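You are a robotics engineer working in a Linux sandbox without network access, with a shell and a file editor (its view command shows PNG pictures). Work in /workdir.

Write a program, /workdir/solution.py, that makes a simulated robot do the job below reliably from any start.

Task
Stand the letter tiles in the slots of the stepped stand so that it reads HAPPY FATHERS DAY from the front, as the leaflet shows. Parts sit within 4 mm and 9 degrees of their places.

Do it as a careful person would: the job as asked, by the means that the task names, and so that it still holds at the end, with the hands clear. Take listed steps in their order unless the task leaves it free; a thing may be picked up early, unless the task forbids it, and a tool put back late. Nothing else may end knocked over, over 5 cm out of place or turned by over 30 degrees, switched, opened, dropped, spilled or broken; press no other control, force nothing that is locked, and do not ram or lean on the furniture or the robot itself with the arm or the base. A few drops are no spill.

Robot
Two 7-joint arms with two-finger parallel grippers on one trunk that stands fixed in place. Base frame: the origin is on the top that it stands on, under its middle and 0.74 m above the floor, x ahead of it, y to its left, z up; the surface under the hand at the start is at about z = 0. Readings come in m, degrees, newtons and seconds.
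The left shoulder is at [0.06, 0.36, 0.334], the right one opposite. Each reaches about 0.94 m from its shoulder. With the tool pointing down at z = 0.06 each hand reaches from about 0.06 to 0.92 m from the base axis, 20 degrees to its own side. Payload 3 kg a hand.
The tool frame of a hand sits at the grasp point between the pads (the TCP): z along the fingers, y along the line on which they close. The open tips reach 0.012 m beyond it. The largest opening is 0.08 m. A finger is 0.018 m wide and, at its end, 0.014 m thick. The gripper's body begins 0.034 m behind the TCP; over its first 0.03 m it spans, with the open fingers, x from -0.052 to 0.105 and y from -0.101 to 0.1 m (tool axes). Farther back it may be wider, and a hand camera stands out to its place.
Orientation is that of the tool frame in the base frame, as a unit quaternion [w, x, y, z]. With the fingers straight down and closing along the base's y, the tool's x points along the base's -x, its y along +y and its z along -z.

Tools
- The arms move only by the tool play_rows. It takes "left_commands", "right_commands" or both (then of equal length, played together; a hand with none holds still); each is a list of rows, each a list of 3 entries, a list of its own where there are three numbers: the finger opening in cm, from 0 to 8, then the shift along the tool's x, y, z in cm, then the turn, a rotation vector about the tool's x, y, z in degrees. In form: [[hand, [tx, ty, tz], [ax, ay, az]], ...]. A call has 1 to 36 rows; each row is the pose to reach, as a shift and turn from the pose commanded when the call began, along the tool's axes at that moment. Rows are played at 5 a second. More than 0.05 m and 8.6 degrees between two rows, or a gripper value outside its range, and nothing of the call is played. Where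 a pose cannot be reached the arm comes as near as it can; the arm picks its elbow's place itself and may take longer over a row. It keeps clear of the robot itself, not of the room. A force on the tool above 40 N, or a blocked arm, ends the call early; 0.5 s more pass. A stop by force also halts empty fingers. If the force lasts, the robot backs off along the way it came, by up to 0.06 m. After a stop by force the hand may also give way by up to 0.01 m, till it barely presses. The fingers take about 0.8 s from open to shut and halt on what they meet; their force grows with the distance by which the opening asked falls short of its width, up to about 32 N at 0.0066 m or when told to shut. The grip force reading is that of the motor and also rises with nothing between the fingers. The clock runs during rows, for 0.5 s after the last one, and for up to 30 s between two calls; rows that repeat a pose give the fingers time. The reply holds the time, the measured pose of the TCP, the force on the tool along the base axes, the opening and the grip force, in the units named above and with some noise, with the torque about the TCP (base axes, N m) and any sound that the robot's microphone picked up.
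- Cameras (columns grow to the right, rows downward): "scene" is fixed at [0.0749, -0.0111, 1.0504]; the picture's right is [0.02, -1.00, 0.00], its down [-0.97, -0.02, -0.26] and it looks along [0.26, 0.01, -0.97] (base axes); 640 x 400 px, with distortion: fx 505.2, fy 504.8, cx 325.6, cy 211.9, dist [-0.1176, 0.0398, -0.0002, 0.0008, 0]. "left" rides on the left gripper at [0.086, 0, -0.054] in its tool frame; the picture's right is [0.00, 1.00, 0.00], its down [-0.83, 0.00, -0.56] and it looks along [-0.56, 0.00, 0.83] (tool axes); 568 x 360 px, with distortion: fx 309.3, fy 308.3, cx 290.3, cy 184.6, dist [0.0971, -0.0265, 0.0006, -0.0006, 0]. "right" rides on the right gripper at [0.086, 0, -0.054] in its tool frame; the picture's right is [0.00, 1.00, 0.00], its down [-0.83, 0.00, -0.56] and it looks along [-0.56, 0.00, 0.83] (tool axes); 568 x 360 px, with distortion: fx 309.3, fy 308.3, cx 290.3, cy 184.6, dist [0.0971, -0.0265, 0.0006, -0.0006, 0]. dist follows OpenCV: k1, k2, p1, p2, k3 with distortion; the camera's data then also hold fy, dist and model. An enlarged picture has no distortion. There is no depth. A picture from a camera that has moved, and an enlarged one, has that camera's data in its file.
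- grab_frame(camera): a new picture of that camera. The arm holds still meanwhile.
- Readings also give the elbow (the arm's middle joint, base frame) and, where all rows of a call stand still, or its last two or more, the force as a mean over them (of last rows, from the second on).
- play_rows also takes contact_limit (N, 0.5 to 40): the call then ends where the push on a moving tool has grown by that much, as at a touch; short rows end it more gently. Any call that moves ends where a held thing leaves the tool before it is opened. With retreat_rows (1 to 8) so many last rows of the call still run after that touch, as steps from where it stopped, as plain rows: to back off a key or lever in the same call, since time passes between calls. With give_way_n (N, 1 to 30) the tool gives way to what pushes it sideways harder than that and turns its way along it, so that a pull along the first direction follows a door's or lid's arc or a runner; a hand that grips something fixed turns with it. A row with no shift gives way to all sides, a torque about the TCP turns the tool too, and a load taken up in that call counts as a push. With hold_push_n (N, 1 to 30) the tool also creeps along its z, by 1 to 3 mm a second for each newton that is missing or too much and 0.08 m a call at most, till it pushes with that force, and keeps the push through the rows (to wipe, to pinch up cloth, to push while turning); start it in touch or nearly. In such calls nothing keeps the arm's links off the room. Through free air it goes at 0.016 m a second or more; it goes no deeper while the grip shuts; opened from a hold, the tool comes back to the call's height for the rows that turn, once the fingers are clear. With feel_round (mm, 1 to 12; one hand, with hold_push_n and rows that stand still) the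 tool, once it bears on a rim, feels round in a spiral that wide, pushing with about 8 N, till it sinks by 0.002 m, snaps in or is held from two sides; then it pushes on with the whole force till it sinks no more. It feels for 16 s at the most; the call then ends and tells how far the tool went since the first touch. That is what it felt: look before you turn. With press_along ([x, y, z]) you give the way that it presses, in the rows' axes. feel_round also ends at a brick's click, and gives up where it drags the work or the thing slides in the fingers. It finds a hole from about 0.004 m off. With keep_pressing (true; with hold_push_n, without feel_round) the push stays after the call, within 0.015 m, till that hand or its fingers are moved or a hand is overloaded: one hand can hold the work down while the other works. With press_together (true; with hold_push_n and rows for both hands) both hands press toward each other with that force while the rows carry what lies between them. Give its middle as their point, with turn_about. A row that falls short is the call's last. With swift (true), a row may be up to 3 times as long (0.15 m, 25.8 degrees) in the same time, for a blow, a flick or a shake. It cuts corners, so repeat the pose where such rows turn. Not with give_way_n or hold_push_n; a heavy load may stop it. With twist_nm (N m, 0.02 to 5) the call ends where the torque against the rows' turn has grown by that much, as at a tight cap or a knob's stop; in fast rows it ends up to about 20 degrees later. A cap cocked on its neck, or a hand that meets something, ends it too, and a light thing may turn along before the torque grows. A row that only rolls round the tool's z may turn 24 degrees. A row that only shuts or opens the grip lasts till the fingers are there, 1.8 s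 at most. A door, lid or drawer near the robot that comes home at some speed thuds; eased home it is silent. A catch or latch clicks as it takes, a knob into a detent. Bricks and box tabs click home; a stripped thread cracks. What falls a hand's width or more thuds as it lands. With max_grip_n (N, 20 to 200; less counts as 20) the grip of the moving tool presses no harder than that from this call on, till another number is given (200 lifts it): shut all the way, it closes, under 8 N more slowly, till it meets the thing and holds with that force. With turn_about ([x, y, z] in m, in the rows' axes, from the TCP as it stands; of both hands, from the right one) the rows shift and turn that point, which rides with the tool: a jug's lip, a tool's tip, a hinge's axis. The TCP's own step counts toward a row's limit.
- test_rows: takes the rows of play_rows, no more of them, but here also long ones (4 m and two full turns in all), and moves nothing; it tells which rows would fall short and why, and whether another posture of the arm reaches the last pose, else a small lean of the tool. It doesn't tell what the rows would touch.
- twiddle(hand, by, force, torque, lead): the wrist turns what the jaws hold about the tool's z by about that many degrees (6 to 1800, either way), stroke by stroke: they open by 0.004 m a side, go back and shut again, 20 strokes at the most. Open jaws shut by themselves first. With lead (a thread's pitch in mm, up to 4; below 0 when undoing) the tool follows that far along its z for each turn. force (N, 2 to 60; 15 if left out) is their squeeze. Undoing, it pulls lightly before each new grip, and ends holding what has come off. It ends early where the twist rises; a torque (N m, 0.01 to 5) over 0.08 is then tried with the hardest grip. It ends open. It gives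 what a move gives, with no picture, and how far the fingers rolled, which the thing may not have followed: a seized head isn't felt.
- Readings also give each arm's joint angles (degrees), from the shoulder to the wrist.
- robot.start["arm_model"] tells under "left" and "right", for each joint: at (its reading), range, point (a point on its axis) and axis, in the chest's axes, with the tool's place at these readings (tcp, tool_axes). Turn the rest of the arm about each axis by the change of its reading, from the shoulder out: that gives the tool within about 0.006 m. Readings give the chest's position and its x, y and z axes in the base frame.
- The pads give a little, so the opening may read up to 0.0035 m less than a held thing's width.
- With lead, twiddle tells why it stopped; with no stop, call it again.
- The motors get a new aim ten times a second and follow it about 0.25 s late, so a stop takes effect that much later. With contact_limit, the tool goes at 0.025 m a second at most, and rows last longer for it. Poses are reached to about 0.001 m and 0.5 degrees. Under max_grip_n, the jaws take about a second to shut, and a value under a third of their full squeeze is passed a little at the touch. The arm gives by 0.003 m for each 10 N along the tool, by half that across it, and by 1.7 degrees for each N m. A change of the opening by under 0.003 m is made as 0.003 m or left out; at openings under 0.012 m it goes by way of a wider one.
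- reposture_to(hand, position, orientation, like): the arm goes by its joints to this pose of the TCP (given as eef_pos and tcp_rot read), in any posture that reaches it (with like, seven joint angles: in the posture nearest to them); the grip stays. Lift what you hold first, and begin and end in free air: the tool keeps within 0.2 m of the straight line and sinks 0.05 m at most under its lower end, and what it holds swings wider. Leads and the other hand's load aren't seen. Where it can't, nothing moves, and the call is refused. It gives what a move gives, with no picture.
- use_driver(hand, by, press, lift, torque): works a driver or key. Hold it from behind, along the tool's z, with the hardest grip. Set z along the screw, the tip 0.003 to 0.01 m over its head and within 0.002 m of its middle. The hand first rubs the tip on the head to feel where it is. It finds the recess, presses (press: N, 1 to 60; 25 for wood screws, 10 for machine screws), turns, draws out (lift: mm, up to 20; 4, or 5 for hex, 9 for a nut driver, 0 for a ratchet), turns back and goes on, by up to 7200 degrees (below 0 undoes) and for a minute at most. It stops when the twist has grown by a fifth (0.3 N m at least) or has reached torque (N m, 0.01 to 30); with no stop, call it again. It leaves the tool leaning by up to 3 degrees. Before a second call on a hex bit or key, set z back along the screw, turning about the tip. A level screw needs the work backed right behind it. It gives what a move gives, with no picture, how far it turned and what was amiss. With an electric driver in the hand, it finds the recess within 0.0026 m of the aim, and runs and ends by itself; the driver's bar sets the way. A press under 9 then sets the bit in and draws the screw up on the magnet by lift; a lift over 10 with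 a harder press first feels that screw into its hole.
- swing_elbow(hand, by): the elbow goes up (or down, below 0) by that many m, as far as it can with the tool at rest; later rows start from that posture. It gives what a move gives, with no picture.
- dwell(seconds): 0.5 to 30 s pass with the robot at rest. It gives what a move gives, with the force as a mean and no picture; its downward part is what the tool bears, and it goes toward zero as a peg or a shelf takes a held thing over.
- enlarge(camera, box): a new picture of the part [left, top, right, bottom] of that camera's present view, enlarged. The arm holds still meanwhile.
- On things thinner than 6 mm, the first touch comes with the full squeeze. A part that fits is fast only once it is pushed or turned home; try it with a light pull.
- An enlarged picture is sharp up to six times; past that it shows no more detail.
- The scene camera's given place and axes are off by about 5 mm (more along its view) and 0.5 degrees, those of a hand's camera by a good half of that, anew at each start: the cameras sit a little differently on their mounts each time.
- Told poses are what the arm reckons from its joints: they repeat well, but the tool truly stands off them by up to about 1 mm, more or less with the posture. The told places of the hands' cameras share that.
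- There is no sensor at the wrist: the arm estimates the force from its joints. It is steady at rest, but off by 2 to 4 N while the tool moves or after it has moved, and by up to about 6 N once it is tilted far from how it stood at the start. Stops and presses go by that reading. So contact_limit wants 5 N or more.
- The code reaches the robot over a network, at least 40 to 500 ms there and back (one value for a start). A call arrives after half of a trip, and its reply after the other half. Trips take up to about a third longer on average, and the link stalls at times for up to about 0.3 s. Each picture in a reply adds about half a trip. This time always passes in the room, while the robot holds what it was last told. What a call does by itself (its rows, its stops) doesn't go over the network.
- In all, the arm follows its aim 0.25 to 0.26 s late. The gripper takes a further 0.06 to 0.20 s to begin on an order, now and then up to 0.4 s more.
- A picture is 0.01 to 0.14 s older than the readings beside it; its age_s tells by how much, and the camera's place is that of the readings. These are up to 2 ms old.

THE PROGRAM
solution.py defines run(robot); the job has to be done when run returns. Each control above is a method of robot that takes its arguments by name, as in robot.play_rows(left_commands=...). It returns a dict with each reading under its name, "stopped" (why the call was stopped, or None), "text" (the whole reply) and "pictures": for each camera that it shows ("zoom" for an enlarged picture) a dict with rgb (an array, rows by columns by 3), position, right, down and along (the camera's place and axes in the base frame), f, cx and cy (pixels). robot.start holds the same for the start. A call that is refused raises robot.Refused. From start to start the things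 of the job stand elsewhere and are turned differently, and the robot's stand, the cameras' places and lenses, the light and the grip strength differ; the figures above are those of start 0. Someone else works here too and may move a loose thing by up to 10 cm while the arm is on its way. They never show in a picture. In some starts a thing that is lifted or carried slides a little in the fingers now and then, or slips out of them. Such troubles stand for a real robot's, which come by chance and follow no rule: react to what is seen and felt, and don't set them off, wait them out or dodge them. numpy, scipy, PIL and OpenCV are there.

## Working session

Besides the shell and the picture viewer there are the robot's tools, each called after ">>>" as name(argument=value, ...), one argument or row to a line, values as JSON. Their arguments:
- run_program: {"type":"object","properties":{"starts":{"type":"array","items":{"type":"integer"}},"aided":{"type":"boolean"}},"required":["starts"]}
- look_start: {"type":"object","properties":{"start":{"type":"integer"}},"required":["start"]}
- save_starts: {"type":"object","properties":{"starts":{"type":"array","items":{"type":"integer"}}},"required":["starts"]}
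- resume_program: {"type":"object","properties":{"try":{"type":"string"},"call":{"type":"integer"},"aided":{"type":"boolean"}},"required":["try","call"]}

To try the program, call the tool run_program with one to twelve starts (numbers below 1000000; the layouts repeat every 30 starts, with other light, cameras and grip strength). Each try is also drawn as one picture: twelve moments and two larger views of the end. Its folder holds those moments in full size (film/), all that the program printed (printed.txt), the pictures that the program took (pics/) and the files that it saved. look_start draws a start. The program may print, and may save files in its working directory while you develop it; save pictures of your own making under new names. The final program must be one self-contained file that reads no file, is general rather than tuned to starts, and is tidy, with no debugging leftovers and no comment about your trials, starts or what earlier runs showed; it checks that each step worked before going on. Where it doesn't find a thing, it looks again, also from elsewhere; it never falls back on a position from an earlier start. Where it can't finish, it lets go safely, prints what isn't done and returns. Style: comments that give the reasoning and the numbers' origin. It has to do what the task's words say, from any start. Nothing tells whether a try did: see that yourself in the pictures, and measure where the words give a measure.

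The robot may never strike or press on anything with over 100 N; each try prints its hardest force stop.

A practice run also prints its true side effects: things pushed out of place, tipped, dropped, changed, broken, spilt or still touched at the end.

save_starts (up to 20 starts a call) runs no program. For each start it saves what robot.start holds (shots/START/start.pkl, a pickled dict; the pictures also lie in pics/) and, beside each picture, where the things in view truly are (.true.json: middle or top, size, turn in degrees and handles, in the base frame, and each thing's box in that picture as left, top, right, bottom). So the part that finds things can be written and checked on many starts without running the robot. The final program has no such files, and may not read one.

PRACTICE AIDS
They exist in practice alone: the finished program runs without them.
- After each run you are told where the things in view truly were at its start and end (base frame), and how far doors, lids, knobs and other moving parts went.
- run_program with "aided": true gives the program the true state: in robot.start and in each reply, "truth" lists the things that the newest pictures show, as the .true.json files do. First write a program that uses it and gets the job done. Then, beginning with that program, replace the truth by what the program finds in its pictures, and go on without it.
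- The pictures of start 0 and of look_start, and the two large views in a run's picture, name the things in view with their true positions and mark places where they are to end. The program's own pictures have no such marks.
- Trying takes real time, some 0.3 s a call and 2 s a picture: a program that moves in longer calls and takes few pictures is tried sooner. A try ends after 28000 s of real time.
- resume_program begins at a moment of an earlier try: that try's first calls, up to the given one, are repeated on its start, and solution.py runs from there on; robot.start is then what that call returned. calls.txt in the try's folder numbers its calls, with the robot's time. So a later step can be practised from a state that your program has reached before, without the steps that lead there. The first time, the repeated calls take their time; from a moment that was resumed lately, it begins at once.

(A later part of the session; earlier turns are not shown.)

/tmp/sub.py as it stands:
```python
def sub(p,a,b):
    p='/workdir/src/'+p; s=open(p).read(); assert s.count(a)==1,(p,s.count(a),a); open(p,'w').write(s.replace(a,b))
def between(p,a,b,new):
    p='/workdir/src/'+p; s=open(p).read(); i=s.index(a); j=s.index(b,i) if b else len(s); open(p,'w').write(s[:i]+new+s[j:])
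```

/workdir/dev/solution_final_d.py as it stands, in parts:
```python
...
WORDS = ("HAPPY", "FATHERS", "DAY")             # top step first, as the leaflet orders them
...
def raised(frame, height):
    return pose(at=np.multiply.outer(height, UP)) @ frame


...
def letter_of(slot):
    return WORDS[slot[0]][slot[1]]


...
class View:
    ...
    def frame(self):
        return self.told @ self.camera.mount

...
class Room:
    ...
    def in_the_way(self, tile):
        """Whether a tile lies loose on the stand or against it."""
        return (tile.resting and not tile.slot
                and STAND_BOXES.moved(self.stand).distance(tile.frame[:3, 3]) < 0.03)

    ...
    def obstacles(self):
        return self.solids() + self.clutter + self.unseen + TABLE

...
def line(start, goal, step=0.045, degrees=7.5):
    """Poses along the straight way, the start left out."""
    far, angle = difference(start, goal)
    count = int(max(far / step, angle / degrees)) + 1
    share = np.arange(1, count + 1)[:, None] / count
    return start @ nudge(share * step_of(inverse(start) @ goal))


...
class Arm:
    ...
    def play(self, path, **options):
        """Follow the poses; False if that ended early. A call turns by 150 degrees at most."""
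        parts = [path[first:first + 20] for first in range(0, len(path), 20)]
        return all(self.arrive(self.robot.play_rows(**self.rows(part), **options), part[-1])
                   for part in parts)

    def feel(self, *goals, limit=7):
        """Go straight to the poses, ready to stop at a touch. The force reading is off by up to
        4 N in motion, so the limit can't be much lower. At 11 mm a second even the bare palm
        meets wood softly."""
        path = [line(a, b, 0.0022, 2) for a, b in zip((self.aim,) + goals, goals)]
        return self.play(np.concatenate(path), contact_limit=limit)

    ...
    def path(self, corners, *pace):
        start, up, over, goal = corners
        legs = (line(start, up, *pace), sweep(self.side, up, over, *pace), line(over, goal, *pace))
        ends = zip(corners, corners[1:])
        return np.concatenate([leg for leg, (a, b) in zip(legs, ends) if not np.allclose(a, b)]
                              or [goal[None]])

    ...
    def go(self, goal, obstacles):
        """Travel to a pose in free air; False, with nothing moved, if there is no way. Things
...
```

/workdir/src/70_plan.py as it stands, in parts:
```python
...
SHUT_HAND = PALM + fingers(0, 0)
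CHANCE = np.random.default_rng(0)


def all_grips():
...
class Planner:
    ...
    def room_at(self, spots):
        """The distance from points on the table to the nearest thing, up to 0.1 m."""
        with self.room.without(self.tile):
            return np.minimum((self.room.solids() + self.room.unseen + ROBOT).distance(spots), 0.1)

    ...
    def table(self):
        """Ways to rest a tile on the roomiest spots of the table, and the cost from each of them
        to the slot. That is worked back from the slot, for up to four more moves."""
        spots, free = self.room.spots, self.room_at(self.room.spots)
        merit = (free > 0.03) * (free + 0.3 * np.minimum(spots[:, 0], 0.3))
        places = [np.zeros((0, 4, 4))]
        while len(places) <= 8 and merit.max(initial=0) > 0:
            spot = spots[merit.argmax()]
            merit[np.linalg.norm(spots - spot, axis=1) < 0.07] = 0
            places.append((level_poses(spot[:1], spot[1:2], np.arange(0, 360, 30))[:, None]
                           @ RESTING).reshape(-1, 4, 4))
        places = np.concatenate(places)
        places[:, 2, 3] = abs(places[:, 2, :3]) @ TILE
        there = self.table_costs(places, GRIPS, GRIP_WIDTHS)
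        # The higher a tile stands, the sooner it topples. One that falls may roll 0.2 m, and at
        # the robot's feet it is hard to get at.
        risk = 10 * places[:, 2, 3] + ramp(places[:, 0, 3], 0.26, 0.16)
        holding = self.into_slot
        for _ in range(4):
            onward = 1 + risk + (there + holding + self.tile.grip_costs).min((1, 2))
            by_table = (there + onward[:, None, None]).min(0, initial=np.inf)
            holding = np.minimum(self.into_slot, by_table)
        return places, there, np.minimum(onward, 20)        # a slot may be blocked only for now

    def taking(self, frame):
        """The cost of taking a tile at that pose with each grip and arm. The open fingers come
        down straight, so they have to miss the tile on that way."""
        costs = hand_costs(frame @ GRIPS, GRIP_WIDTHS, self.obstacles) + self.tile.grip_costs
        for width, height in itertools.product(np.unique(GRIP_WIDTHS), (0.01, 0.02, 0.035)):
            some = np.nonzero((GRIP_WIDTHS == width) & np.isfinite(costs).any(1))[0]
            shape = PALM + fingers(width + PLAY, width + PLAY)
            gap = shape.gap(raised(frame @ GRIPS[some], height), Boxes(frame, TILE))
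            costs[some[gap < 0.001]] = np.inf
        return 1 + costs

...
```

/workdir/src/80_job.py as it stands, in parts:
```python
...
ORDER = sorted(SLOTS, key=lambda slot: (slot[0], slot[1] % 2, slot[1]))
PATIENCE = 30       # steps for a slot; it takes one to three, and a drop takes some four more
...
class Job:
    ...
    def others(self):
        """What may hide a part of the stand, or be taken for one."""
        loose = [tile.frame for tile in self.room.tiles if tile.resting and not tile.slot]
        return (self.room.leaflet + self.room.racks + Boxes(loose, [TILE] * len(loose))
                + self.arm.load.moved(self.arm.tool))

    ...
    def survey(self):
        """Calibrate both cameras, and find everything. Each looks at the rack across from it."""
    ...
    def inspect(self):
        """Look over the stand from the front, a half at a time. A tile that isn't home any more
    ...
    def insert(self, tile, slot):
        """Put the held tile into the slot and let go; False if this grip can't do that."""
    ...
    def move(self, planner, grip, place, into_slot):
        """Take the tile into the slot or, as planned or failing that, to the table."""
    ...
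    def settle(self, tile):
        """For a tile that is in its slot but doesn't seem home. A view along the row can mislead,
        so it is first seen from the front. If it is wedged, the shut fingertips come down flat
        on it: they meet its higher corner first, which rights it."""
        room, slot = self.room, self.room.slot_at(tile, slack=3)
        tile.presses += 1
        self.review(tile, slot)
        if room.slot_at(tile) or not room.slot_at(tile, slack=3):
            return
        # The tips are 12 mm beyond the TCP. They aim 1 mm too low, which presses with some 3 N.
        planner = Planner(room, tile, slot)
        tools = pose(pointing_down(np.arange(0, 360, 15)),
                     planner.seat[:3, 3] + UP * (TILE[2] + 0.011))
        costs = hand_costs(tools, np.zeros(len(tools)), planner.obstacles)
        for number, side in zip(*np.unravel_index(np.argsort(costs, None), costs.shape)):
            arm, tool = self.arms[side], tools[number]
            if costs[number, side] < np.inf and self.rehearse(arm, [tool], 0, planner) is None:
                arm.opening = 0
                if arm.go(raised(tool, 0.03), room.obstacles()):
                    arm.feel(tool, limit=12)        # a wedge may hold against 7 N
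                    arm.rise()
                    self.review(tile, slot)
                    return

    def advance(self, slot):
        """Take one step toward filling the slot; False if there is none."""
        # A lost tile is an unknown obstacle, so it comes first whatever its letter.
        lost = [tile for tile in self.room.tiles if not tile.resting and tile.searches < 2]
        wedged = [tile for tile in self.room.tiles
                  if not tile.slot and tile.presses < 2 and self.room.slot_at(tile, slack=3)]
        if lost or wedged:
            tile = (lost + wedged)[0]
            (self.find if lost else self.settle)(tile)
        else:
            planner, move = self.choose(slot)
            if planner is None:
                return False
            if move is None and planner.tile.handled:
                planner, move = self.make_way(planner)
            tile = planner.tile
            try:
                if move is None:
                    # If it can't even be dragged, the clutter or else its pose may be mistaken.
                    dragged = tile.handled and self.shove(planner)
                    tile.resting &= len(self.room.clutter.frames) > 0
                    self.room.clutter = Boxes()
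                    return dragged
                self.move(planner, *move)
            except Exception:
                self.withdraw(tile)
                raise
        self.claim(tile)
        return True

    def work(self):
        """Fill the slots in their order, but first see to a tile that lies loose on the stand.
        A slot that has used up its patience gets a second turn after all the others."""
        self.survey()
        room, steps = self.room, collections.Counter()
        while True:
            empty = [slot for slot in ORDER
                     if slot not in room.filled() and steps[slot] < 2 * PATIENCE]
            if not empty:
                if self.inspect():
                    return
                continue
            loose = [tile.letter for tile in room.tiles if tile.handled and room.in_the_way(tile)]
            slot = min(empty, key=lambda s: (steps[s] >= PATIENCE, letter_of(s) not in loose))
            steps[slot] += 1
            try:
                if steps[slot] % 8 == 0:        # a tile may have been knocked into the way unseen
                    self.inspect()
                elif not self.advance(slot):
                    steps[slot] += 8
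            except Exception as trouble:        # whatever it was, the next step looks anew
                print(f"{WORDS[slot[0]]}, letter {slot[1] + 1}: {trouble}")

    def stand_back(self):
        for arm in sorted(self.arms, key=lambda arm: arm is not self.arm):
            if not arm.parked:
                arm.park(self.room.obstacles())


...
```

```bash
cd /workdir && grep -h "DROP\|MISHAP\|REFUSED\|FOUND\|CHOOSE\|SHOVE\|MAKE_WAY\|INSPECT" runs/040_start112/log.txt | sed 's/  */ /g; s/ z\[[^]]*\] y\[[^]]*\]//g; s/\. / /g; s/\.\]/]/g; s/ err.*//' | cut -c1-90 | awk '{printf "%s | ", $0; if (NR%2==0) print ""}' | head -70
```

```text
 101 CHOOSE (0, 0) H [199 268 27] right x lean 10 blind g333 slot |  181 CHOOSE (0, 2) P [ 200 -220 27] left x lean 0 front g309 slot | 
 227 CHOOSE (0, 4) Y [ 369 -251 27] read left x lean 20 front g315 slot |  281 CHOOSE (0, 1) A [284 267 27] right y lean 20 blind g776 slot | 
 340 CHOOSE (0, 3) P [368 360 27] read right y lean 10 blind g758 slot |  368 DROP 37 39 [314 98 168] | 
 370 MISHAP the tile left the fingers |  426 FOUND P [290 85 82] True | 
 426 CHOOSE (0, 3) P [290 85 82] read right z lean 0 front g1035 [440 299 4] |  502 CHOOSE (0, 3) P [441 300 4] read left z lean 0 front g969 [500 339 4] | 
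 571 CHOOSE (0, 3) P [499 339 4] read left z lean 0 front g969 [500 339 4] |  638 CHOOSE (0, 3) P [499 339 4] read left z lean 10 front g1047 [500 339 4] | 
 716 CHOOSE (0, 3) P [500 340 4] read left z lean 0 front g969 [500 339 4] |  767 INSPECT True | 
 767 CHOOSE none (0, 3) [499 340 4] |  767 MAKE_WAY None | 
 811 SHOVE True [499 315 4] |  861 FOUND P [499 315 4] True | 
 861 CHOOSE none (0, 3) [499 315 4] |  861 MAKE_WAY None | 
 907 SHOVE True [494 304 4] |  959 FOUND P [494 304 4] True | 
 959 CHOOSE (0, 3) P [494 304 4] read left x lean 0 front g67 [440 219 4] |  1021 CHOOSE (0, 3) P [441 219 4] read left x lean 0 front g1 [500 259 4] | 
 1077 CHOOSE (0, 3) P [499 259 4] read left x lean 0 front g1 [500 339 4] |  1139 INSPECT True | 
 1139 CHOOSE (0, 3) P [500 339 4] read left x lean 10 front g79 [440 299 4] |  1220 CHOOSE (0, 3) P [441 299 4] read right x lean 0 front g67 [ 420 -141 4] | 
 1264 CHOOSE (0, 3) P [ 420 -141 4] read right x lean 0 front g67 [180 99 4] |  1340 CHOOSE (0, 3) P [180 99 4] read right x lean 0 front g1 [ 420 -141 4] | 
 1382 CHOOSE (0, 3) P [ 420 -141 4] read right x lean 0 front g1 [180 99 4] |  1438 CHOOSE (0, 3) P [180 100 4] read right z lean 0 front g1036 [ 420 -141 4] | 
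 1512 CHOOSE (0, 3) P [ 420 -141 4] read left z lean 10 front g1046 [440 299 4] |  1564 INSPECT True | 
 1589 CHOOSE (0, 3) P [440 299 4] read right z lean 0 front g969 [ 420 -141 4] |  1638 CHOOSE (0, 3) P [ 420 -140 4] read right z lean 0 front g969 [180 99 4] | 
 1691 CHOOSE (0, 3) P [179 99 4] read right z lean 0 front g969 [180 99 4] |  1741 CHOOSE (0, 3) P [179 99 4] read right z lean 10 front g1047 [180 99 4] | 
 1799 CHOOSE (0, 3) P [180 99 4] read right x lean 0 front g1 [ 420 -141 4] |  1878 CHOOSE (0, 3) P [ 420 -141 4] read left x lean 10 front g13 [160 -21 4] | 
 1921 CHOOSE (1, 0) F [ 199 -158 27] left x lean 0 front g309 slot |  1981 CHOOSE (1, 2) T [ 284 -189 27] read left x lean 0 front g309 slot | 
 2006 DROP 3 38 [ 289 -175 167] |  2007 MISHAP the tile left the fingers | 
 2060 FOUND T [ 316 -195 18] True |  2060 CHOOSE (1, 2) T [ 316 -195 18] read left z lean 10 front g1047 [440 299 4] | 
 2145 CHOOSE (1, 2) T [441 300 4] read right x lean 0 front g1 [220 159 4] |  2194 CHOOSE (1, 2) T [219 160 4] read right x lean 10 front g79 [180 99 4] | 
 2250 CHOOSE (1, 2) T [180 100 4] read right x lean 0 front g1 [180 99 4] |  2312 CHOOSE (1, 2) T [180 99 4] read right z lean 0 front g1036 [180 99 4] | 
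 2374 INSPECT True |  2374 CHOOSE (1, 2) T [181 100 4] read right z lean 0 front g969 [ 420 -141 4] | 
 2412 MISHAP the tile left the fingers |  2461 FOUND T [269 2 82] True | 
 2484 CHOOSE (1, 2) T [269 2 82] read left z lean 10 front g976 [500 339 4] |  2546 CHOOSE (1, 2) T [499 339 4] read left z lean 0 front g969 [500 339 4] | 
 2613 CHOOSE (1, 2) T [498 339 4] read left z lean 0 front g969 [500 339 4] |  2681 CHOOSE (1, 2) T [499 339 4] read left z lean 10 front g1047 [500 339 4] | 
 2757 CHOOSE (1, 2) T [501 339 4] read left z lean 0 front g969 [500 339 4] |  2812 INSPECT True | 
 2830 CHOOSE none (1, 2) [499 339 4] |  2830 MAKE_WAY None | 
 2859 SHOVE True [494 351 4] |  2918 FOUND T [494 351 4] True | 
 2918 CHOOSE (1, 2) T [494 351 4] read left x lean 0 front g67 [440 219 4] |  2957 MISHAP the tile left the fingers | 
 3015 FOUND T [448 241 4] True |  3015 CHOOSE (1, 2) T [448 241 4] read left x lean 0 front g2 [500 259 4] | 
 3080 CHOOSE (1, 2) T [499 260 4] read left x lean 0 front g1 [500 259 4] |  3150 CHOOSE (1, 2) T [501 259 4] read right x lean 10 front g79 [180 99 4] | 
 3202 INSPECT True |  3202 CHOOSE (1, 2) T [180 99 4] read right x lean 0 front g1 [180 99 4] | 
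 3258 CHOOSE (1, 2) T [179 99 4] read right z lean 0 front g968 [ 420 -141 4] |  3314 CHOOSE (1, 2) T [ 420 -141 4] read right z lean 0 front g969 [ 420 -141 4] | 
 3364 CHOOSE (1, 2) T [ 420 -140 4] read right z lean 0 front g969 [ 420 -141 4] |  3413 CHOOSE (1, 2) T [ 419 -141 4] read right z lean 0 front g969 [180 99 4] | 
 3466 CHOOSE (1, 2) T [179 101 4] read right z lean 10 front g1047 [180 99 4] |  3535 CHOOSE (1, 4) E [ 369 -189 27] read left x lean 0 front g309 slot | 
 3590 CHOOSE (1, 6) S [ 200 -282 27] left x lean 10 blind g333 slot |  3650 CHOOSE (1, 1) A [ 284 -251 27] read left y lean 10 blind g756 slot | 
 3706 CHOOSE (1, 3) H [284 329 27] right y lean 10 blind g821 slot |  3738 DROP 34 42 [338 92 175] | 
 3740 MISHAP the tile left the fingers |  3788 FOUND H [353 105 66] False | 
 3810 CHOOSE (1, 3) H [353 105 66] left y lean 45 blind g399 [ 420 -221 22] |  3874 CHOOSE (1, 3) H [ 420 -220 22] left y lean 10 blind g761 slot | 
 3931 CHOOSE (1, 5) R [284 391 27] right y lean 0 blind g815 slot |  3998 CHOOSE (2, 0) D [368 298 27] read right x lean 0 front g309 slot | 
 4046 CHOOSE (2, 2) Y [199 329 27] right x lean 30 blind g341 [440 299 22] |  4118 CHOOSE (2, 2) Y [440 298 22] left x lean 10 front g313 slot | 
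 4142 MISHAP the tile left the fingers |  4201 FOUND Y [440 58 4] True | 
 4201 CHOOSE none (2, 2) [440 58 4] |  4201 MAKE_WAY None | 
 4263 SHOVE True [436 47 4] |  4316 FOUND Y [435 47 4] True | 
 4316 CHOOSE none (2, 2) [435 47 4] |  4316 MAKE_WAY None | 
 4371 SHOVE True [435 2 4] |  4431 FOUND Y [435 2 3] True | 
 4440 INSPECT True |  4440 CHOOSE (2, 2) Y [435 2 3] read right z lean 0 front g969 [440 299 4] | 
 4520 CHOOSE (2, 2) Y [439 300 4] read left x lean 30 blind g101 [440 219 22] |  4594 CHOOSE (2, 2) Y [440 219 22] read right x lean 10 blind g335 slot | 
 4634 CHOOSE (2, 1) A [199 391 27] right x lean 30 blind g341 [440 299 22] |  4656 MISHAP the A needs another grip | 
 4675 CHOOSE (2, 1) A [199 391 27] right x lean 30 blind g340 [440 299 22] |  4739 CHOOSE (2, 1) A [440 299 22] left x lean 10 front g312 slot | 
 4799 CHOOSE (0, 3) P [159 -20 4] read left x lean 10 front g79 [440 299 4] |  4870 INSPECT True | 
 4888 CHOOSE (0, 3) P [440 299 4] read left x lean 30 blind g101 [440 219 22] |  4960 CHOOSE (0, 3) P [440 220 22] read right y lean 0 blind g818 slot | 
 4998 CHOOSE (1, 2) T [180 100 4] read right x lean 10 front g73 [440 219 4] |  5076 INSPECT True | 
 5099 CHOOSE (1, 2) T [440 220 4] read left x lean 30 blind g101 [440 219 22] |  5173 CHOOSE (1, 2) T [439 217 22] read right y lean 0 blind g815 slot | 
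 5221 INSPECT True | 
```

```bash
cd /workdir && awk '$1>=2990 && $1<=3100' runs/040_start53/log.txt | grep -v " match " | cut -c1-230 | sed 's/  */ /g' | head -40; sed -n '/def choose/,/def agreed/p' src/80_job.py | tail -32
```

```text
 3002 ready left [43.8, -30.5, 2.0, 138.6, 0.9, 72.2, 45.2]
 3007 ready right [47.8, -30.3, -1.6, 138.4, -0.9, 72.4, 46.8]
 3007 CHOOSE (1, 3) H [ 521. -159. 22.] z[ 0. 0. 10.] y[9. 5. 0.] read right x lean 10 front g310 slot
 3012 tile v201 1.00 [0.9 0.4 0. ] [0. 0. 0.3]
 3022 SHIFT [ 1.8 -11.1 0. ] [0. 0. 9.4]
 3026 tile v202 0.96 [-0. -0.2 -3.3] [-0.6 -0.1 -0. ]
 3026 stand v202 0.12 [-0.1 -0.3 -0.2] [ 0. -0. -0.1]
 3026 stand v202 0.98 [-3. 2. -0.3] [ 0. 0. -0.3]
 3030 STOP the held thing left the tool; the comman None
 3030 MISHAP the tile left the fingers
 3034 stand v203 0.98 [-0.9 -0.4 0. ] [ 0. 0. -0.]
 3044 search H ['0.83 [233. 46. 61.]']
 3066 search H ['0.97 [234. 49. 64.]']
 3066 FOUND H [234. 49. 64.] z[-0. -2. 10.] y[10. -2. 0.] True err [ 1. -0. -0.] tilt 10/10
 3066 claim H None True
 3073 stand v209 0.99 [-0.1 -0.2 -0.3] [ 0. -0. 0.1]
 3073 tile v209 0.97 [0.3 0.2 1.1] [ 3.4 -0.9 -0.7]
 3073 tile v209 1.00 [-0.3 0.2 0.6] [ 1.6 -0.6 -0.6]
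 3073 tile v209 1.00 [-0.4 0. -0.2] [-0.4 -0.2 0.1]
 3073 tile v209 1.00 [0. 0.2 0.7] [0.5 0.2 0.1]
 3073 tile v209 1.00 [0.2 0.4 1.1] [3. 0.6 0.2]
 3073 tile v209 0.96 [ 0. -0. -0.] [-0.2 0.1 -0.2]
 3076 stand v210 0.98 [-0.2 0.2 -0.3] [0.1 0.1 0. ]
 3076 tile v210 1.00 [0.3 0.1 0.4] [ 0.9 0.1 -0. ]
 3076 tile v210 0.96 [ 0.2 0. -0.6] [0.1 0.1 0.4]
 3076 tile v210 1.00 [0.5 0.2 0.9] [2.3 0.4 0.3]
 3076 INSPECT True
 3077 stand v211 0.99 [ 0.4 -0.2 -0.7] [0.1 0.1 0. ]
 3077 tile v211 1.00 [3.1 0.4 3.9] [ 1.7 9. -0.8]
 3086 STOP passed its limit at 40 N (the readings a None
 3086 play ended [ 0.6 -0.2 -2. ] [-0. 0.1 0.1] [0.0, -0.8, 2.1] [52.0, 11.1, 13.8, 147.5, -6.9, 21.9, 27.1]
 3089 stand v212 0.98 [-0.2 0. -0.7] [ 0.1 0.1 -0. ]
 3089 tile v212 0.98 [-0. 0.3 0.2] [ 1.1 0.1 -0. ]
 3089 SETTLED H [235. 52. 61.] z[-0. 0. 10.] y[10. -2. 0.] True err [ 1. 1. -0.] tilt 1/0
 3089 claim H (1, 3) True
 3089 CHOOSE (1, 5) R [286. 392. 27.] z[ 0. 0. 10.] y[10. 0. 0.] right y lean 10 blind g758 slot
 3097 tile v213 0.98 [0.2 0.1 0. ] [ 0. 0. -0.4]
        # awkward is taken, as later slots are harder to get at.
        handled = [tile for tile in tiles if tile.handled]
        planners = [Planner(self.room, tile, slot)
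                    for tile in list(filter(self.room.in_the_way, handled)) or handled or tiles]
        direct = {p: min([move[0] for move in p.moves(False)], default=np.inf) for p in planners}
        planners.sort(key=lambda p: (direct[p] > 3.3, -min(direct[p], 3.3)))
        # Working out the moves by way of the table takes seconds, and none costs less than 3.6.
        for by_table, planner in itertools.product((True,) if handled else (False, True), planners):
            move = self.agreed(planner, [move for move in planner.moves(by_table)
                                         if by_table or move[0] < 3.6])
            if move:
                return planner, move
        return planners[0] if planners else None, None

    def make_way(self, planner):
        """For a tile that lies where the hand has no room: the planner and the move that take a
        neighbour out of its slot, if the nearest three are all that stands in the way."""
        room, tile = self.room, planner.tile
        apart = {other: difference(other.frame, tile.frame)[0]
                 for other in room.tiles if other.slot}
        near = [other for other in sorted(apart, key=apart.get)[:3] if apart[other] < 0.075]
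        with room.without(*near):
            if np.isinf(Planner(room, tile, planner.slot).taking(tile.frame)).all():
                return planner, None
        for other in (Planner(room, other, other.slot) for other in near):
            move = self.agreed(other, [move for move in other.moves(True) if not move[-1]])
            if move:
                tile.resting = False        # it may be leaning on that neighbour
                return other, move
        return planner, None

    def agreed(self, planner, moves):
```

```bash
cd /workdir && cat > /tmp/e5.py <<'EOF'
import sys; sys.path.insert(0,'/tmp')
from sub import *
sub('80_job.py','''                if arm.go(raised(tool, 0.03), room.obstacles()):
                    arm.feel(tool, limit=12)        # a wedge may hold against 7 N
''','''                if arm.go(raised(tool, 0.015), room.obstacles()):
                    # A wedge may hold against 7 N, and it is stiff, so this goes at 4 mm a second.
                    arm.play(line(arm.aim, tool, 0.0008), contact_limit=12)
''')
sub('70_plan.py','''CHANCE = np.random.default_rng(0)
''','''CHANCE = np.random.default_rng(0)
NO_WAY = 20             # the cost from a place with no way on; more than any way costs
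''')
sub('70_plan.py','''        return places, there, np.minimum(onward, 20)        # a slot may be blocked only for now
''','''        return places, there, np.minimum(onward, NO_WAY)

    def in_vain(self):
        """Whether a move to the table gains nothing for now: no way leads on from there, and
        the tile is no hindrance where it is."""
        return self.table[2].min(initial=NO_WAY) == NO_WAY and (
            not self.tile.handled or self.room_at(self.tile.frame[:3, 3]) > 0.03)
''')
sub('80_job.py','''            if planner is None:
                return False
''','''            if planner is None or move and not move[-1] and planner.in_vain():
                return False
''')
between('80_job.py','''    def work(self):''','''    def stand_back(self):''','''    def work(self):
        """Fill the slots in their order, but first see to a tile that lies loose on the stand.
        A slot for which there is no step waits till another is filled, which makes room. One
        that has used up its patience gets a second turn after all the others."""
        self.survey()
        room, steps, waiting = self.room, collections.Counter(), {}
        while True:
            filled = room.filled()
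            empty = [slot for slot in ORDER if slot not in filled and steps[slot] < 2 * PATIENCE]
            if not empty:
                if self.inspect():
                    return
                continue
            loose = [tile.letter for tile in room.tiles if tile.handled and room.in_the_way(tile)]
            slot = min(empty, key=lambda s: (steps[s] >= PATIENCE, waiting.get(s) == filled,
                                             letter_of(s) not in loose))
            steps[slot] += 1
            try:
                if steps[slot] % 8 == 0:        # a tile may have been knocked into the way unseen
                    self.inspect()
                elif not self.advance(slot):
                    steps[slot] += 8 * (waiting.get(slot) == filled)
                    waiting[slot] = filled
            except Exception as trouble:        # whatever it was, the next step looks anew
                print(f"{WORDS[slot[0]]}, letter {slot[1] + 1}: {trouble}")

''')
EOF
python3 /tmp/e5.py && sh dev/build.sh final && awk 'length>100' src/*.py; cat dev/mk_resume.py; grep -n grab_frame runs/040_start53/calls.txt | sed -n '210,211p'; grep -n "tile v.*\|CHOOSE" runs/040_start112/log.txt | awk '$2>=440 && $2<=575' | cut -c1-100
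```

```text
2020 solution.py
"""mk_resume.py RUN VIEWNO : dev/x_resume.py that starts from the room as it was known at that view"""
import sys,pickle,base64,glob
F='/workdir/runs/'+sys.argv[1]; n=int(sys.argv[2]); d=pickle.load(open(f'{F}/v{n:03d}.pkl','rb')); cams={}
for k in range(n,0,-1):
    e=pickle.load(open(f'{F}/v{k:03d}.pkl','rb')); cams.setdefault(e['side'],(e['mount'],e['cast']))
    if len(cams)==2: break
open('/workdir/dev/x_resume.py','w').write('''
import base64
def _survey(j):
    s, cams, side = _pk.loads(base64.b64decode(%r)); r = j.room
    r.stand = s['stand']; r.racks = Boxes(*s['racks']); r.leaflet = Boxes(*s['leaflet']); r.spots = s['spots']; r.unseen = Boxes(*s['unseen'])
    for t in s['tiles']:
        k = Tile(t['letter'], t['frame']); k.__dict__.update(t); r.tiles.append(k)
    for a in j.arms:
        a.camera.mount, a.camera.cast = cams[a.side]; a.parked = a.side != side; a.opening = round(a.width, 3)
        if a.side == side: j.arm = a
Job.survey = _survey
''' % base64.b64encode(pickle.dumps((d['room'],cams,d['side']))))
1684:1684 3075.6 s grab_frame
1687:1687 3077.5 s grab_frame
122:   441   tile v41 1.00 [-0.4  0.  -0.1] [-0.  0. -0.]
123:   467   tile v42 0.93 [1.6 0.6 0.3] [-0.1 -0.   0.5]
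125:   474   tile v43 1.00 [-1.3  0.  -0.2] [ 0.  -0.1  0. ]
140:   502 CHOOSE (0, 3) P [441. 300.   4.] z[ 5. -9.  0.] y[  0.  -0. -10.] read left z lean 0 fron
141:   513   tile v44 1.00 [0.4 0.  0.1] [-0.  -0.2  0. ]
142:   538   tile v45 1.00 [-1.2  1.1  0.2] [-0.1  0.  -1.2]
144:   545   tile v46 1.00 [0.8 0.  0.3] [ 0.   0.1 -0. ]
150:   571 CHOOSE (0, 3) P [499. 339.   4.] z[ -0. -10.   0.] y[ -0.  -0. -10.] read left z lean 0 f
```

```bash
cd /workdir && cat > /tmp/e6.py <<'EOF'
import sys; sys.path.insert(0,'/tmp')
from sub import *
between('70_plan.py','''    def in_vain(self):''','''    def taking(self, frame):''','''    def in_vain(self, place):
        """Whether a move to that place on the table gains nothing for now: no way leads on from
        there, and the tile is no hindrance where it is."""
        places, _, onward = self.table
        return onward[(places == place).all((1, 2))].min() == NO_WAY and (
            not self.tile.handled or self.room_at(self.tile.frame[:3, 3]) > 0.03)

''')
sub('80_job.py','''move and not move[-1] and planner.in_vain():''','''move and not move[2] and planner.in_vain(move[1]):''')
EOF
python3 /tmp/e6.py && awk 'length>100' src/*.py; python3 dev/mk_resume.py 040_start112 44 && sh dev/build.sh dev/x_resume.py; grep -n grab_frame runs/040_start112/calls.txt | sed -n '44p'
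```

```text
2119 solution.py
273:273 513.4 s grab_frame
```

>>> resume_program(
  try="040_start112",
  call=273,
  aided=true,
)

```text
start 112: the program ran to its end; ended at 4020 s after 1629 calls; force stops 0; side effects: none; picture: runs/041_start112/film.png
truly, at the start (base frame, m): letter stand middle [0.343, 0.039, 0.039], turned 82.0 degrees; letter tile middle [0.2, 0.268, 0.027], turned -90.0 degrees; letter tile middle [0.285, -0.251, 0.027], turned -90.0 degrees; letter tile middle [0.37, 0.361, 0.027], turned -90.0 degrees; letter tile middle [0.2, -0.22, 0.027], turned -90.0 degrees; letter tile middle [0.2, 0.33, 0.027], turned -90.0 degrees; letter tile middle [0.2, -0.158, 0.027], turned -90.0 degrees; letter tile middle [0.285, 0.268, 0.027], turned -90.0 degrees; letter tile middle [0.285, -0.189, 0.027], turned -90.0 degrees; letter tile middle [0.285, 0.33, 0.027], turned -90.0 degrees; letter tile middle [0.37, -0.189, 0.027], turned -90.0 degrees; letter tile middle [0.285, 0.392, 0.027], turned -90.0 degrees; letter tile middle [0.2, -0.282, 0.027], turned -90.0 degrees; letter tile middle [0.37, 0.299, 0.027], turned -90.0 degrees; letter tile middle [0.2, 0.392, 0.027], turned -90.0 degrees; letter tile middle [0.37, -0.251, 0.027], turned -90.0 degrees
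truly, at the end (base frame, m): letter stand middle [0.343, 0.039, 0.039], turned 82.0 degrees; letter tile middle [0.294, -0.035, 0.089], turned 82.0 degrees; letter tile middle [0.339, -0.042, 0.061], turned 82.0 degrees; letter tile middle [0.311, 0.084, 0.089], turned 82.0 degrees; letter tile middle [0.306, 0.044, 0.089], turned 82.0 degrees; letter tile middle [0.402, 0.071, 0.033], turned 82.0 degrees; letter tile middle [0.334, -0.081, 0.061], turned 82.0 degrees; letter tile middle [0.299, 0.004, 0.089], turned 82.0 degrees; letter tile middle [0.345, -0.002, 0.061], turned 82.0 degrees; letter tile middle [0.351, 0.037, 0.061], turned 82.0 degrees; letter tile middle [0.356, 0.077, 0.061], turned 82.0 degrees; letter tile middle [0.363, 0.116, 0.061], turned 81.0 degrees; letter tile middle [0.368, 0.157, 0.061], turned 82.0 degrees; letter tile middle [0.391, -0.009, 0.033], turned 82.0 degrees; letter tile middle [0.396, 0.031, 0.033], turned 82.0 degrees; letter tile middle [0.317, 0.124, 0.089], turned 82.0 degrees
FATHERS, letter 7: the tile left the fingers
HAPPY, letter 4: the tile left the fingers
FATHERS, letter 7: the fingertips didn't touch the S
DAY, letter 2: the A needs another grip
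The stand reads HAPPY FATHERS DAY
clock 4020 cpu 890 pics 223
```

```bash
cd /workdir && grep -h "DROP\|MISHAP\|REFUSED\|FOUND\|CHOOSE\|SHOVE\|MAKE_WAY\|INSPECT" runs/041_start112/log.txt | sed 's/  */ /g; s/ z\[[^]]*\] y\[[^]]*\]//g; s/\. / /g; s/\.\]/]/g; s/ err.*//' | cut -c1-90 | awk '{printf "%s | ", $0; if (NR%2==0) print ""}' | head -60
```

```text
 541 CHOOSE (0, 3) P [441 300 4] read left z lean 0 front g969 [500 339 4] |  610 CHOOSE (0, 3) P [498 339 4] read left z lean 0 front g969 [500 339 4] | 
 678 CHOOSE (0, 3) P [499 340 4] read left z lean 10 front g1047 [500 339 4] |  754 CHOOSE (0, 3) P [500 339 4] read left z lean 0 front g969 [500 339 4] | 
 822 CHOOSE (0, 3) P [499 340 4] read left z lean 10 front g1047 [500 339 4] |  899 CHOOSE (0, 3) P [501 339 4] read left z lean 0 front g969 [500 339 4] | 
 968 CHOOSE (0, 3) P [499 339 4] read left z lean 10 front g1047 [500 339 4] |  1030 INSPECT True | 
 1047 CHOOSE none (0, 3) [501 340 4] |  1047 MAKE_WAY None | 
 1076 SHOVE True [489 340 4] |  1129 FOUND P [488 340 4] True | 
 1129 CHOOSE (0, 3) P [488 340 4] read left x lean 0 front g1 [440 219 4] |  1129 CHOOSE (1, 0) F [ 199 -158 27] left x lean 0 front g309 slot | 
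 1204 CHOOSE (0, 3) P [488 340 4] read left x lean 0 front g67 [500 259 4] |  1204 CHOOSE (1, 2) T [ 284 -189 27] read left x lean 0 front g308 slot | 
 1263 CHOOSE (0, 3) P [488 340 4] read left x lean 0 front g1 [500 259 4] |  1263 CHOOSE (1, 4) E [ 369 -189 27] read left x lean 0 front g309 slot | 
 1304 CHOOSE (0, 3) P [488 340 4] read left x lean 0 front g67 [440 219 4] |  1304 CHOOSE (1, 6) S [ 200 -282 27] left x lean 10 blind g333 slot | 
 1336 MISHAP the tile left the fingers |  1576 FOUND S [514 -69 90] False | 
 1576 CHOOSE none (1, 6) [514 -69 90] |  1576 MAKE_WAY None | 
 1576 SHOVE False [514 -69 90] |  1695 FOUND S [516 -72 72] False | 
 1695 CHOOSE (1, 1) A [ 284 -251 27] read left y lean 10 blind g756 slot |  1769 CHOOSE (0, 3) P [488 340 4] read right x lean 10 front g74 [180 99 4] | 
 1769 CHOOSE none (1, 6) [516 -72 72] |  1769 MAKE_WAY None | 
 1769 SHOVE False [516 -72 72] |  1830 FOUND S [ 519 -157 118] False | 
 1830 CHOOSE (1, 3) H [284 329 27] right y lean 10 blind g821 slot |  1893 INSPECT True | 
 1916 CHOOSE (0, 3) P [488 340 4] read left x lean 10 front g13 [440 299 4] |  1943 MISHAP the tile left the fingers | 
 2004 FOUND P [465 330 4] True |  2027 CHOOSE (0, 3) P [465 330 4] read right z lean 10 front g1047 [220 159 4] | 
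 2027 CHOOSE none (1, 6) [ 519 -157 118] |  2027 MAKE_WAY None | 
 2050 MISHAP the fingertips didn't touch the S |  2173 FOUND S [ 505 -214 78] False | 
 2173 CHOOSE none (1, 6) [ 505 -214 78] |  2173 MAKE_WAY None | 
 2173 SHOVE False [ 505 -214 78] |  2438 FOUND S [111 28 4] True | 
 2438 CHOOSE (1, 5) R [284 391 27] right y lean 20 blind g771 slot |  2505 CHOOSE (0, 3) P [465 330 4] read right z lean 10 front g976 [440 299 4] | 
 2595 CHOOSE (0, 3) P [441 299 4] read right x lean 0 front g2 [440 299 4] |  2662 CHOOSE (0, 3) P [440 300 4] read right z lean 0 front g969 [440 299 4] | 
 2742 CHOOSE (0, 3) P [438 298 4] read right z lean 0 front g1035 [440 299 4] |  2794 INSPECT True | 
 2828 CHOOSE (0, 3) P [440 299 4] read right x lean 0 front g68 [440 299 4] |  2900 CHOOSE (0, 3) P [440 299 4] read right z lean 0 front g1035 [440 299 4] | 
 2982 CHOOSE (0, 3) P [440 300 4] read right x lean 0 front g2 [440 299 4] |  3043 CHOOSE (0, 3) P [440 300 4] read left x lean 10 front g73 [440 299 4] | 
 3109 CHOOSE (0, 3) P [440 300 4] read right z lean 0 front g969 [440 299 4] |  3179 CHOOSE (0, 3) P [438 299 4] read left z lean 20 front g1057 [440 299 4] | 
 3258 INSPECT True |  3281 CHOOSE (1, 6) S [111 28 4] read right z lean 10 front g976 [440 219 4] | 
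 3350 CHOOSE (1, 6) S [440 220 4] read left x lean 30 blind g98 [520 359 22] |  3414 CHOOSE (1, 6) S [520 359 22] read left y lean 20 blind g773 slot | 
 3469 CHOOSE (2, 0) D [368 298 27] read right x lean 0 front g309 slot |  3513 CHOOSE (2, 2) Y [199 329 27] right x lean 30 blind g341 [420 359 22] | 
 3571 CHOOSE (2, 2) Y [420 360 22] right x lean 10 front g313 slot |  3627 CHOOSE (2, 1) A [199 391 27] right x lean 30 blind g341 [420 359 22] | 
 3646 MISHAP the A needs another grip |  3672 CHOOSE (2, 1) A [199 391 27] left x lean 60 blind g329 [440 219 22] | 
 3742 CHOOSE (2, 1) A [439 219 22] right x lean 0 front g308 slot |  3781 CHOOSE (0, 3) P [442 300 4] read right x lean 0 front g67 [440 299 4] | 
 3859 INSPECT True |  3885 CHOOSE (0, 3) P [440 300 4] read left x lean 30 blind g101 [440 219 22] | 
 3962 CHOOSE (0, 3) P [439 217 22] read right y lean 0 blind g818 slot |  4009 INSPECT True | 
```

```bash
cd /workdir && awk '$1>=1336 && $1<=2440' runs/041_start112/log.txt | sed 's/  */ /g' | awk '/ match /{v=$0; sub(/^.*match /,"",v); sub(/\].*/,"]",v); last=v; next} / search S/{print $0, last} /FOUND S/{print}' | cut -c1-150; cat dev/lib.py | head -40
```

```text
 1352 search S [] [45, 44]
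 1377 search S ['0.74 [ 283. -117. 63.]', '0.60 [ 281. -101. 22.]'] [47, 46]
 1409 search S [] [50, 48, 49]
 1440 search S [] [52, 53, 51]
 1473 search S ['0.50 [135. -75. 109.]'] [54, 55]
 1503 search S [] [54, 55]
 1516 search S ['0.82 [507. -70. 70.]', '0.68 [485. -63. 113.]'] [60, 59]
 1553 search S [] [62, 61, 63]
 1576 search S ['0.67 [514. -69. 90.]'] [66, 64, 65]
 1576 FOUND S [514. -69. 90.] z[6. 5. 7.] y[ 7. 2. -7.] False err [180. 12. 29.] tilt 48/0
 1623 search S ['0.37 [513. -77. 80.]'] [69, 68]
 1649 search S [] [70, 71, 72]
 1670 search S ['0.46 [500. -74. 64.]'] [74]
 1695 search S ['0.85 [516. -72. 72.]'] [77, 76, 75]
 1695 FOUND S [516. -72. 72.] z[-7. 3. 6.] y[6. 0. 8.] False err [182. 9. 11.] tilt 53/0
 1811 search S ['0.76 [ 519. -150. 111.]', '0.74 [517. -72. 83.]'] [84, 83]
 1830 search S ['0.72 [ 519. -157. 118.]'] [86, 85, 87]
 1830 FOUND S [ 519. -157. 118.] z[-2. 8. 5.] y[ 8. -1. 5.] False err [185. -76. 57.] tilt 61/0
 2065 search S ['0.81 [ 507. -205. 131.]', '0.52 [ 518. -159. 110.]'] [104, 103]
 2087 search S [] [105, 106, 107]
 2117 search S [] [109, 110, 108]
 2142 search S ['0.76 [ 507. -205. 69.]', '0.69 [ 513. -210. 126.]'] [111, 112]
 2173 search S ['0.97 [ 505. -214. 78.]'] [114, 113, 115]
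 2173 FOUND S [ 505. -214. 78.] z[ 0. 10. -0.] y[ 6. -0. -8.] False err [ 171. -133. 17.] tilt 90/0
 2216 search S ['0.84 [ 512. -202. 67.]', '0.65 [ 500. -181. 143.]'] [117, 118]
 2240 search S [] [120, 119, 121]
 2266 search S [] [124, 122, 123]
 2291 search S [] [125, 126]
 2311 search S [] [128, 127]
 2331 search S ['0.65 [ 304. -129. 58.]', '0.57 [ 53. -82. 141.]'] [129, 130]
 2365 search S [] [131, 132, 133]
 2378 search S [] [131, 132, 133]
 2394 search S ['1.00 [111. 27. 4.]', '0.40 [67. 1. 92.]'] [137, 138]
 2438 search S ['1.00 [111. 28. 4.]'] [141, 140, 139]
 2438 FOUND S [111. 28. 4.] z[-8. 6. 0.] y[ -0. 0. -10.] True err [-1. -0. 0.] tilt 90/90
import sys,glob,pickle,json,time,os
W='/workdir/'
for f in sorted(glob.glob(W+'src/*.py')):
    exec(compile(open(f).read(),f,'exec'))
np.set_printoptions(precision=3,suppress=True,linewidth=200)
if 'hand_boxes' not in globals():
    def hand_boxes(w):
        h=w/2; sp=[]
        for s in(-1,1): sp+=[(-.011,.011,s*(h-.001),s*(h+.016),-.006,.013),(-.012,.012,s*h,s*(h+.027),-.034,-.006)]
        return Boxes.spanning(*sp)
def tool_of(st,side):
    q=st[side+'_tcp_rot']; return pose(Rotation.from_quat([q[1],q[2],q[3],q[0]]).as_matrix(),st[side+'_eef_pos'])
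def load_view(path,side,cam):
    d=pickle.load(open(path,'rb')); t=tool_of(d['st'],side)
    v=View(d['pic'],cam,hand_boxes(d['st'][side+'_grip_width']).moved(t)); v.tool=t; return v
def tpose(t): return pose(turn('z',t['yaw']),t['centre'])
STARTS=(12,20,24,36,53,67)
STD=[(.25,.218,'H'),(.25,.28,'Y'),(.25,.342,'A'),(.335,.218,'A'),(.335,.28,'H'),(.335,.342,'R'),(.42,.249,'D'),(.42,.311,'P'),(.25,-.208,'F'),(.25,-.27,'P'),(.25,-.332,'S'),(.335,-.239,'T'),(.335,-.301,'A'),(.42,-.239,'E'),(.42,-.301,'Y')]
def lettered(tr):
    tiles=[t for t in tr if 'tile' in t['name']]; P=np.array([t['centre'][:2] for t in tiles]); Q=np.array([q[:2] for q in STD])
    P=P-P.mean(0)+Q.mean(0)
    return [(STD[np.linalg.norm(Q-p,axis=1).argmin()][2],tpose(t)) for p,t in zip(P,tiles)]
def draw(v,boxes,im=None,col=(0,255,255),k=1):
    if im is None: im=cv2.resize(v.rgb[...,::-1].astype(np.uint8),None,fx=k,fy=k,interpolation=cv2.INTER_CUBIC).copy()
    for f,h in zip(boxes.frames,boxes.halves):
        c=((v.project(apply(f,CORNERS*h))+.5)*k-.5).clip(-5e3,5e3)
        for i in range(8):
            for b in(1,2,4):
                if not i&b: cv2.line(im,tuple((c[i]*16).astype(int)),tuple((c[i|b]*16).astype(int)),col,1,cv2.LINE_AA,4)
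    return im
def load_run(folder,n):
    d=pickle.load(open(f'{folder}/v{n:03d}.pkl','rb')); cam=Camera(); cam.mount=d['mount']; cam.cast=d['cast']
    v=View(d['pic'],cam,fingers(d['width']-.001,d['width']+.002).moved(d['tool'])); v.tool=d['tool']; v.n=n; v.d=d
    r=Room(); s=d['room']; r.stand=s['stand']; r.racks=Boxes(*s['racks']); r.leaflet=Boxes(*s['leaflet']); r.spots=s['spots']; r.unseen=Boxes(*s['unseen'])
    for t in s['tiles']:
        k=Tile(t['letter'],t['frame']); k.__dict__.update(t); r.tiles.append(k)
    f=f'{folder}/v{n:03d}_fit.pkl'
    v.fit=pickle.load(open(f,'rb')) if os.path.exists(f) else None
    return v,r
def crop(v,frame,boxes=(),k=6,half=.032,cols=((0,255,255),(255,0,255),(0,255,0))):
```

```bash
cd /workdir && ls src dev && wc -l src/*.py && grep -n "def admits" -A32 src/55_scene.py && grep -n "in_vain\|waiting\|NO_WAY" src/*.py
```

```text
dev:
70_push_variant.py
ba.pkl
ba.py
base.py
brief.sh
build.sh
cal.pkl
contact.py
debug.py
ends.py
fk.py
geo.py
lib.py
m1.py
m2.py
m3.py
measure.py
mk_resume.py
mk_resume2.py
mk_resume3.py
replay.py
replay206.py
short.sh
show.sh
solution_final_a.py
solution_final_b.py
solution_final_c.py
solution_final_d.py
sum.sh
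t_clutter.py
t_clutter2.py
t_clutter3.py
t_col.py
t_dim.py
t_drop.py
t_edge.py
t_err.py
t_ev.py
t_faces.py
t_fp.py
t_hand.py
t_held.py
t_hue.py
t_ik.py
t_ins.py
t_marks.py
t_nogrip.py
t_plan.py
t_push.py
t_read.py
t_rel.py
t_room.py
t_see.py
t_slide.py
t_stand.py
t_top.py
t_tr.py
t_wedge.py
x_diag.py
x_drag.py
x_drop.py
x_ds.py
x_ins.py
x_mast.py
x_mat.py
x_resume.py

src:
10_head.py
20_geometry.py
30_views.py
40_room.py
50_tiles.py
55_scene.py
60_arm.py
70_plan.py
80_job.py
    37 src/10_head.py
   162 src/20_geometry.py
   215 src/30_views.py
   185 src/40_room.py
   222 src/50_tiles.py
   114 src/55_scene.py
   283 src/60_arm.py
   195 src/70_plan.py
   608 src/80_job.py
  2021 total
73:    def admits(self, frame):
74-        """Whether a tile could be at that pose: not in the table or the robot, nor with its
75-        middle deep in a known tile. It may overlap one, which it may have tilted as it fell."""
76-        middle = frame[:3, 3]
77-        return (Boxes(frame, TILE).corners()[:, 2].min() > -0.003 and ROBOT.distance(middle) > 0
78-                and self.tile_boxes().distance(middle) > -0.002)
79-
80-    def woodwork(self):
81-        return self.racks + (Boxes() if self.stand is None else STAND_BOXES.moved(self.stand))
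82-
83-    def tile_boxes(self, letter=None):
84-        frames = [tile.frame for tile in self.tiles
85-                  if tile.resting and letter in (None, tile.letter)]
86-        return Boxes(frames, [TILE] * len(frames))
87-
88-    def solids(self):
89-        return self.woodwork() + self.leaflet + self.tile_boxes()
90-
91-    def obstacles(self):
92-        return self.solids() + self.clutter + self.unseen + TABLE
93-
94-    @contextlib.contextmanager
95-    def without(self, *tiles):
96-        """The room as it would be without these tiles."""
97-        kept, self.tiles = self.tiles, [tile for tile in self.tiles if tile not in tiles]
98-        try:
99-            yield
100-        finally:
101-            self.tiles = kept
102-
103-    def laid_down(self, frames):
104-        """Level poses, each brought to rest on what is under its middle. Of those that stand
105-        on end over woodwork, every other one is taken to be in a slot."""
src/70_plan.py:10:NO_WAY = 20             # the cost from a place with no way on; more than any way costs
src/70_plan.py:111:        return places, there, np.minimum(onward, NO_WAY)
src/70_plan.py:113:    def in_vain(self, place):
src/70_plan.py:117:        return onward[(places == place).all((1, 2))].min() == NO_WAY and (
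src/80_job.py:545:            if planner is None or move and not move[2] and planner.in_vain(move[1]):
src/80_job.py:569:        room, steps, waiting = self.room, collections.Counter(), {}
src/80_job.py:578:            slot = min(empty, key=lambda s: (steps[s] >= PATIENCE, waiting.get(s) == filled,
src/80_job.py:585:                    steps[slot] += 8 * (waiting.get(slot) == filled)
src/80_job.py:586:                    waiting[slot] = filled
```

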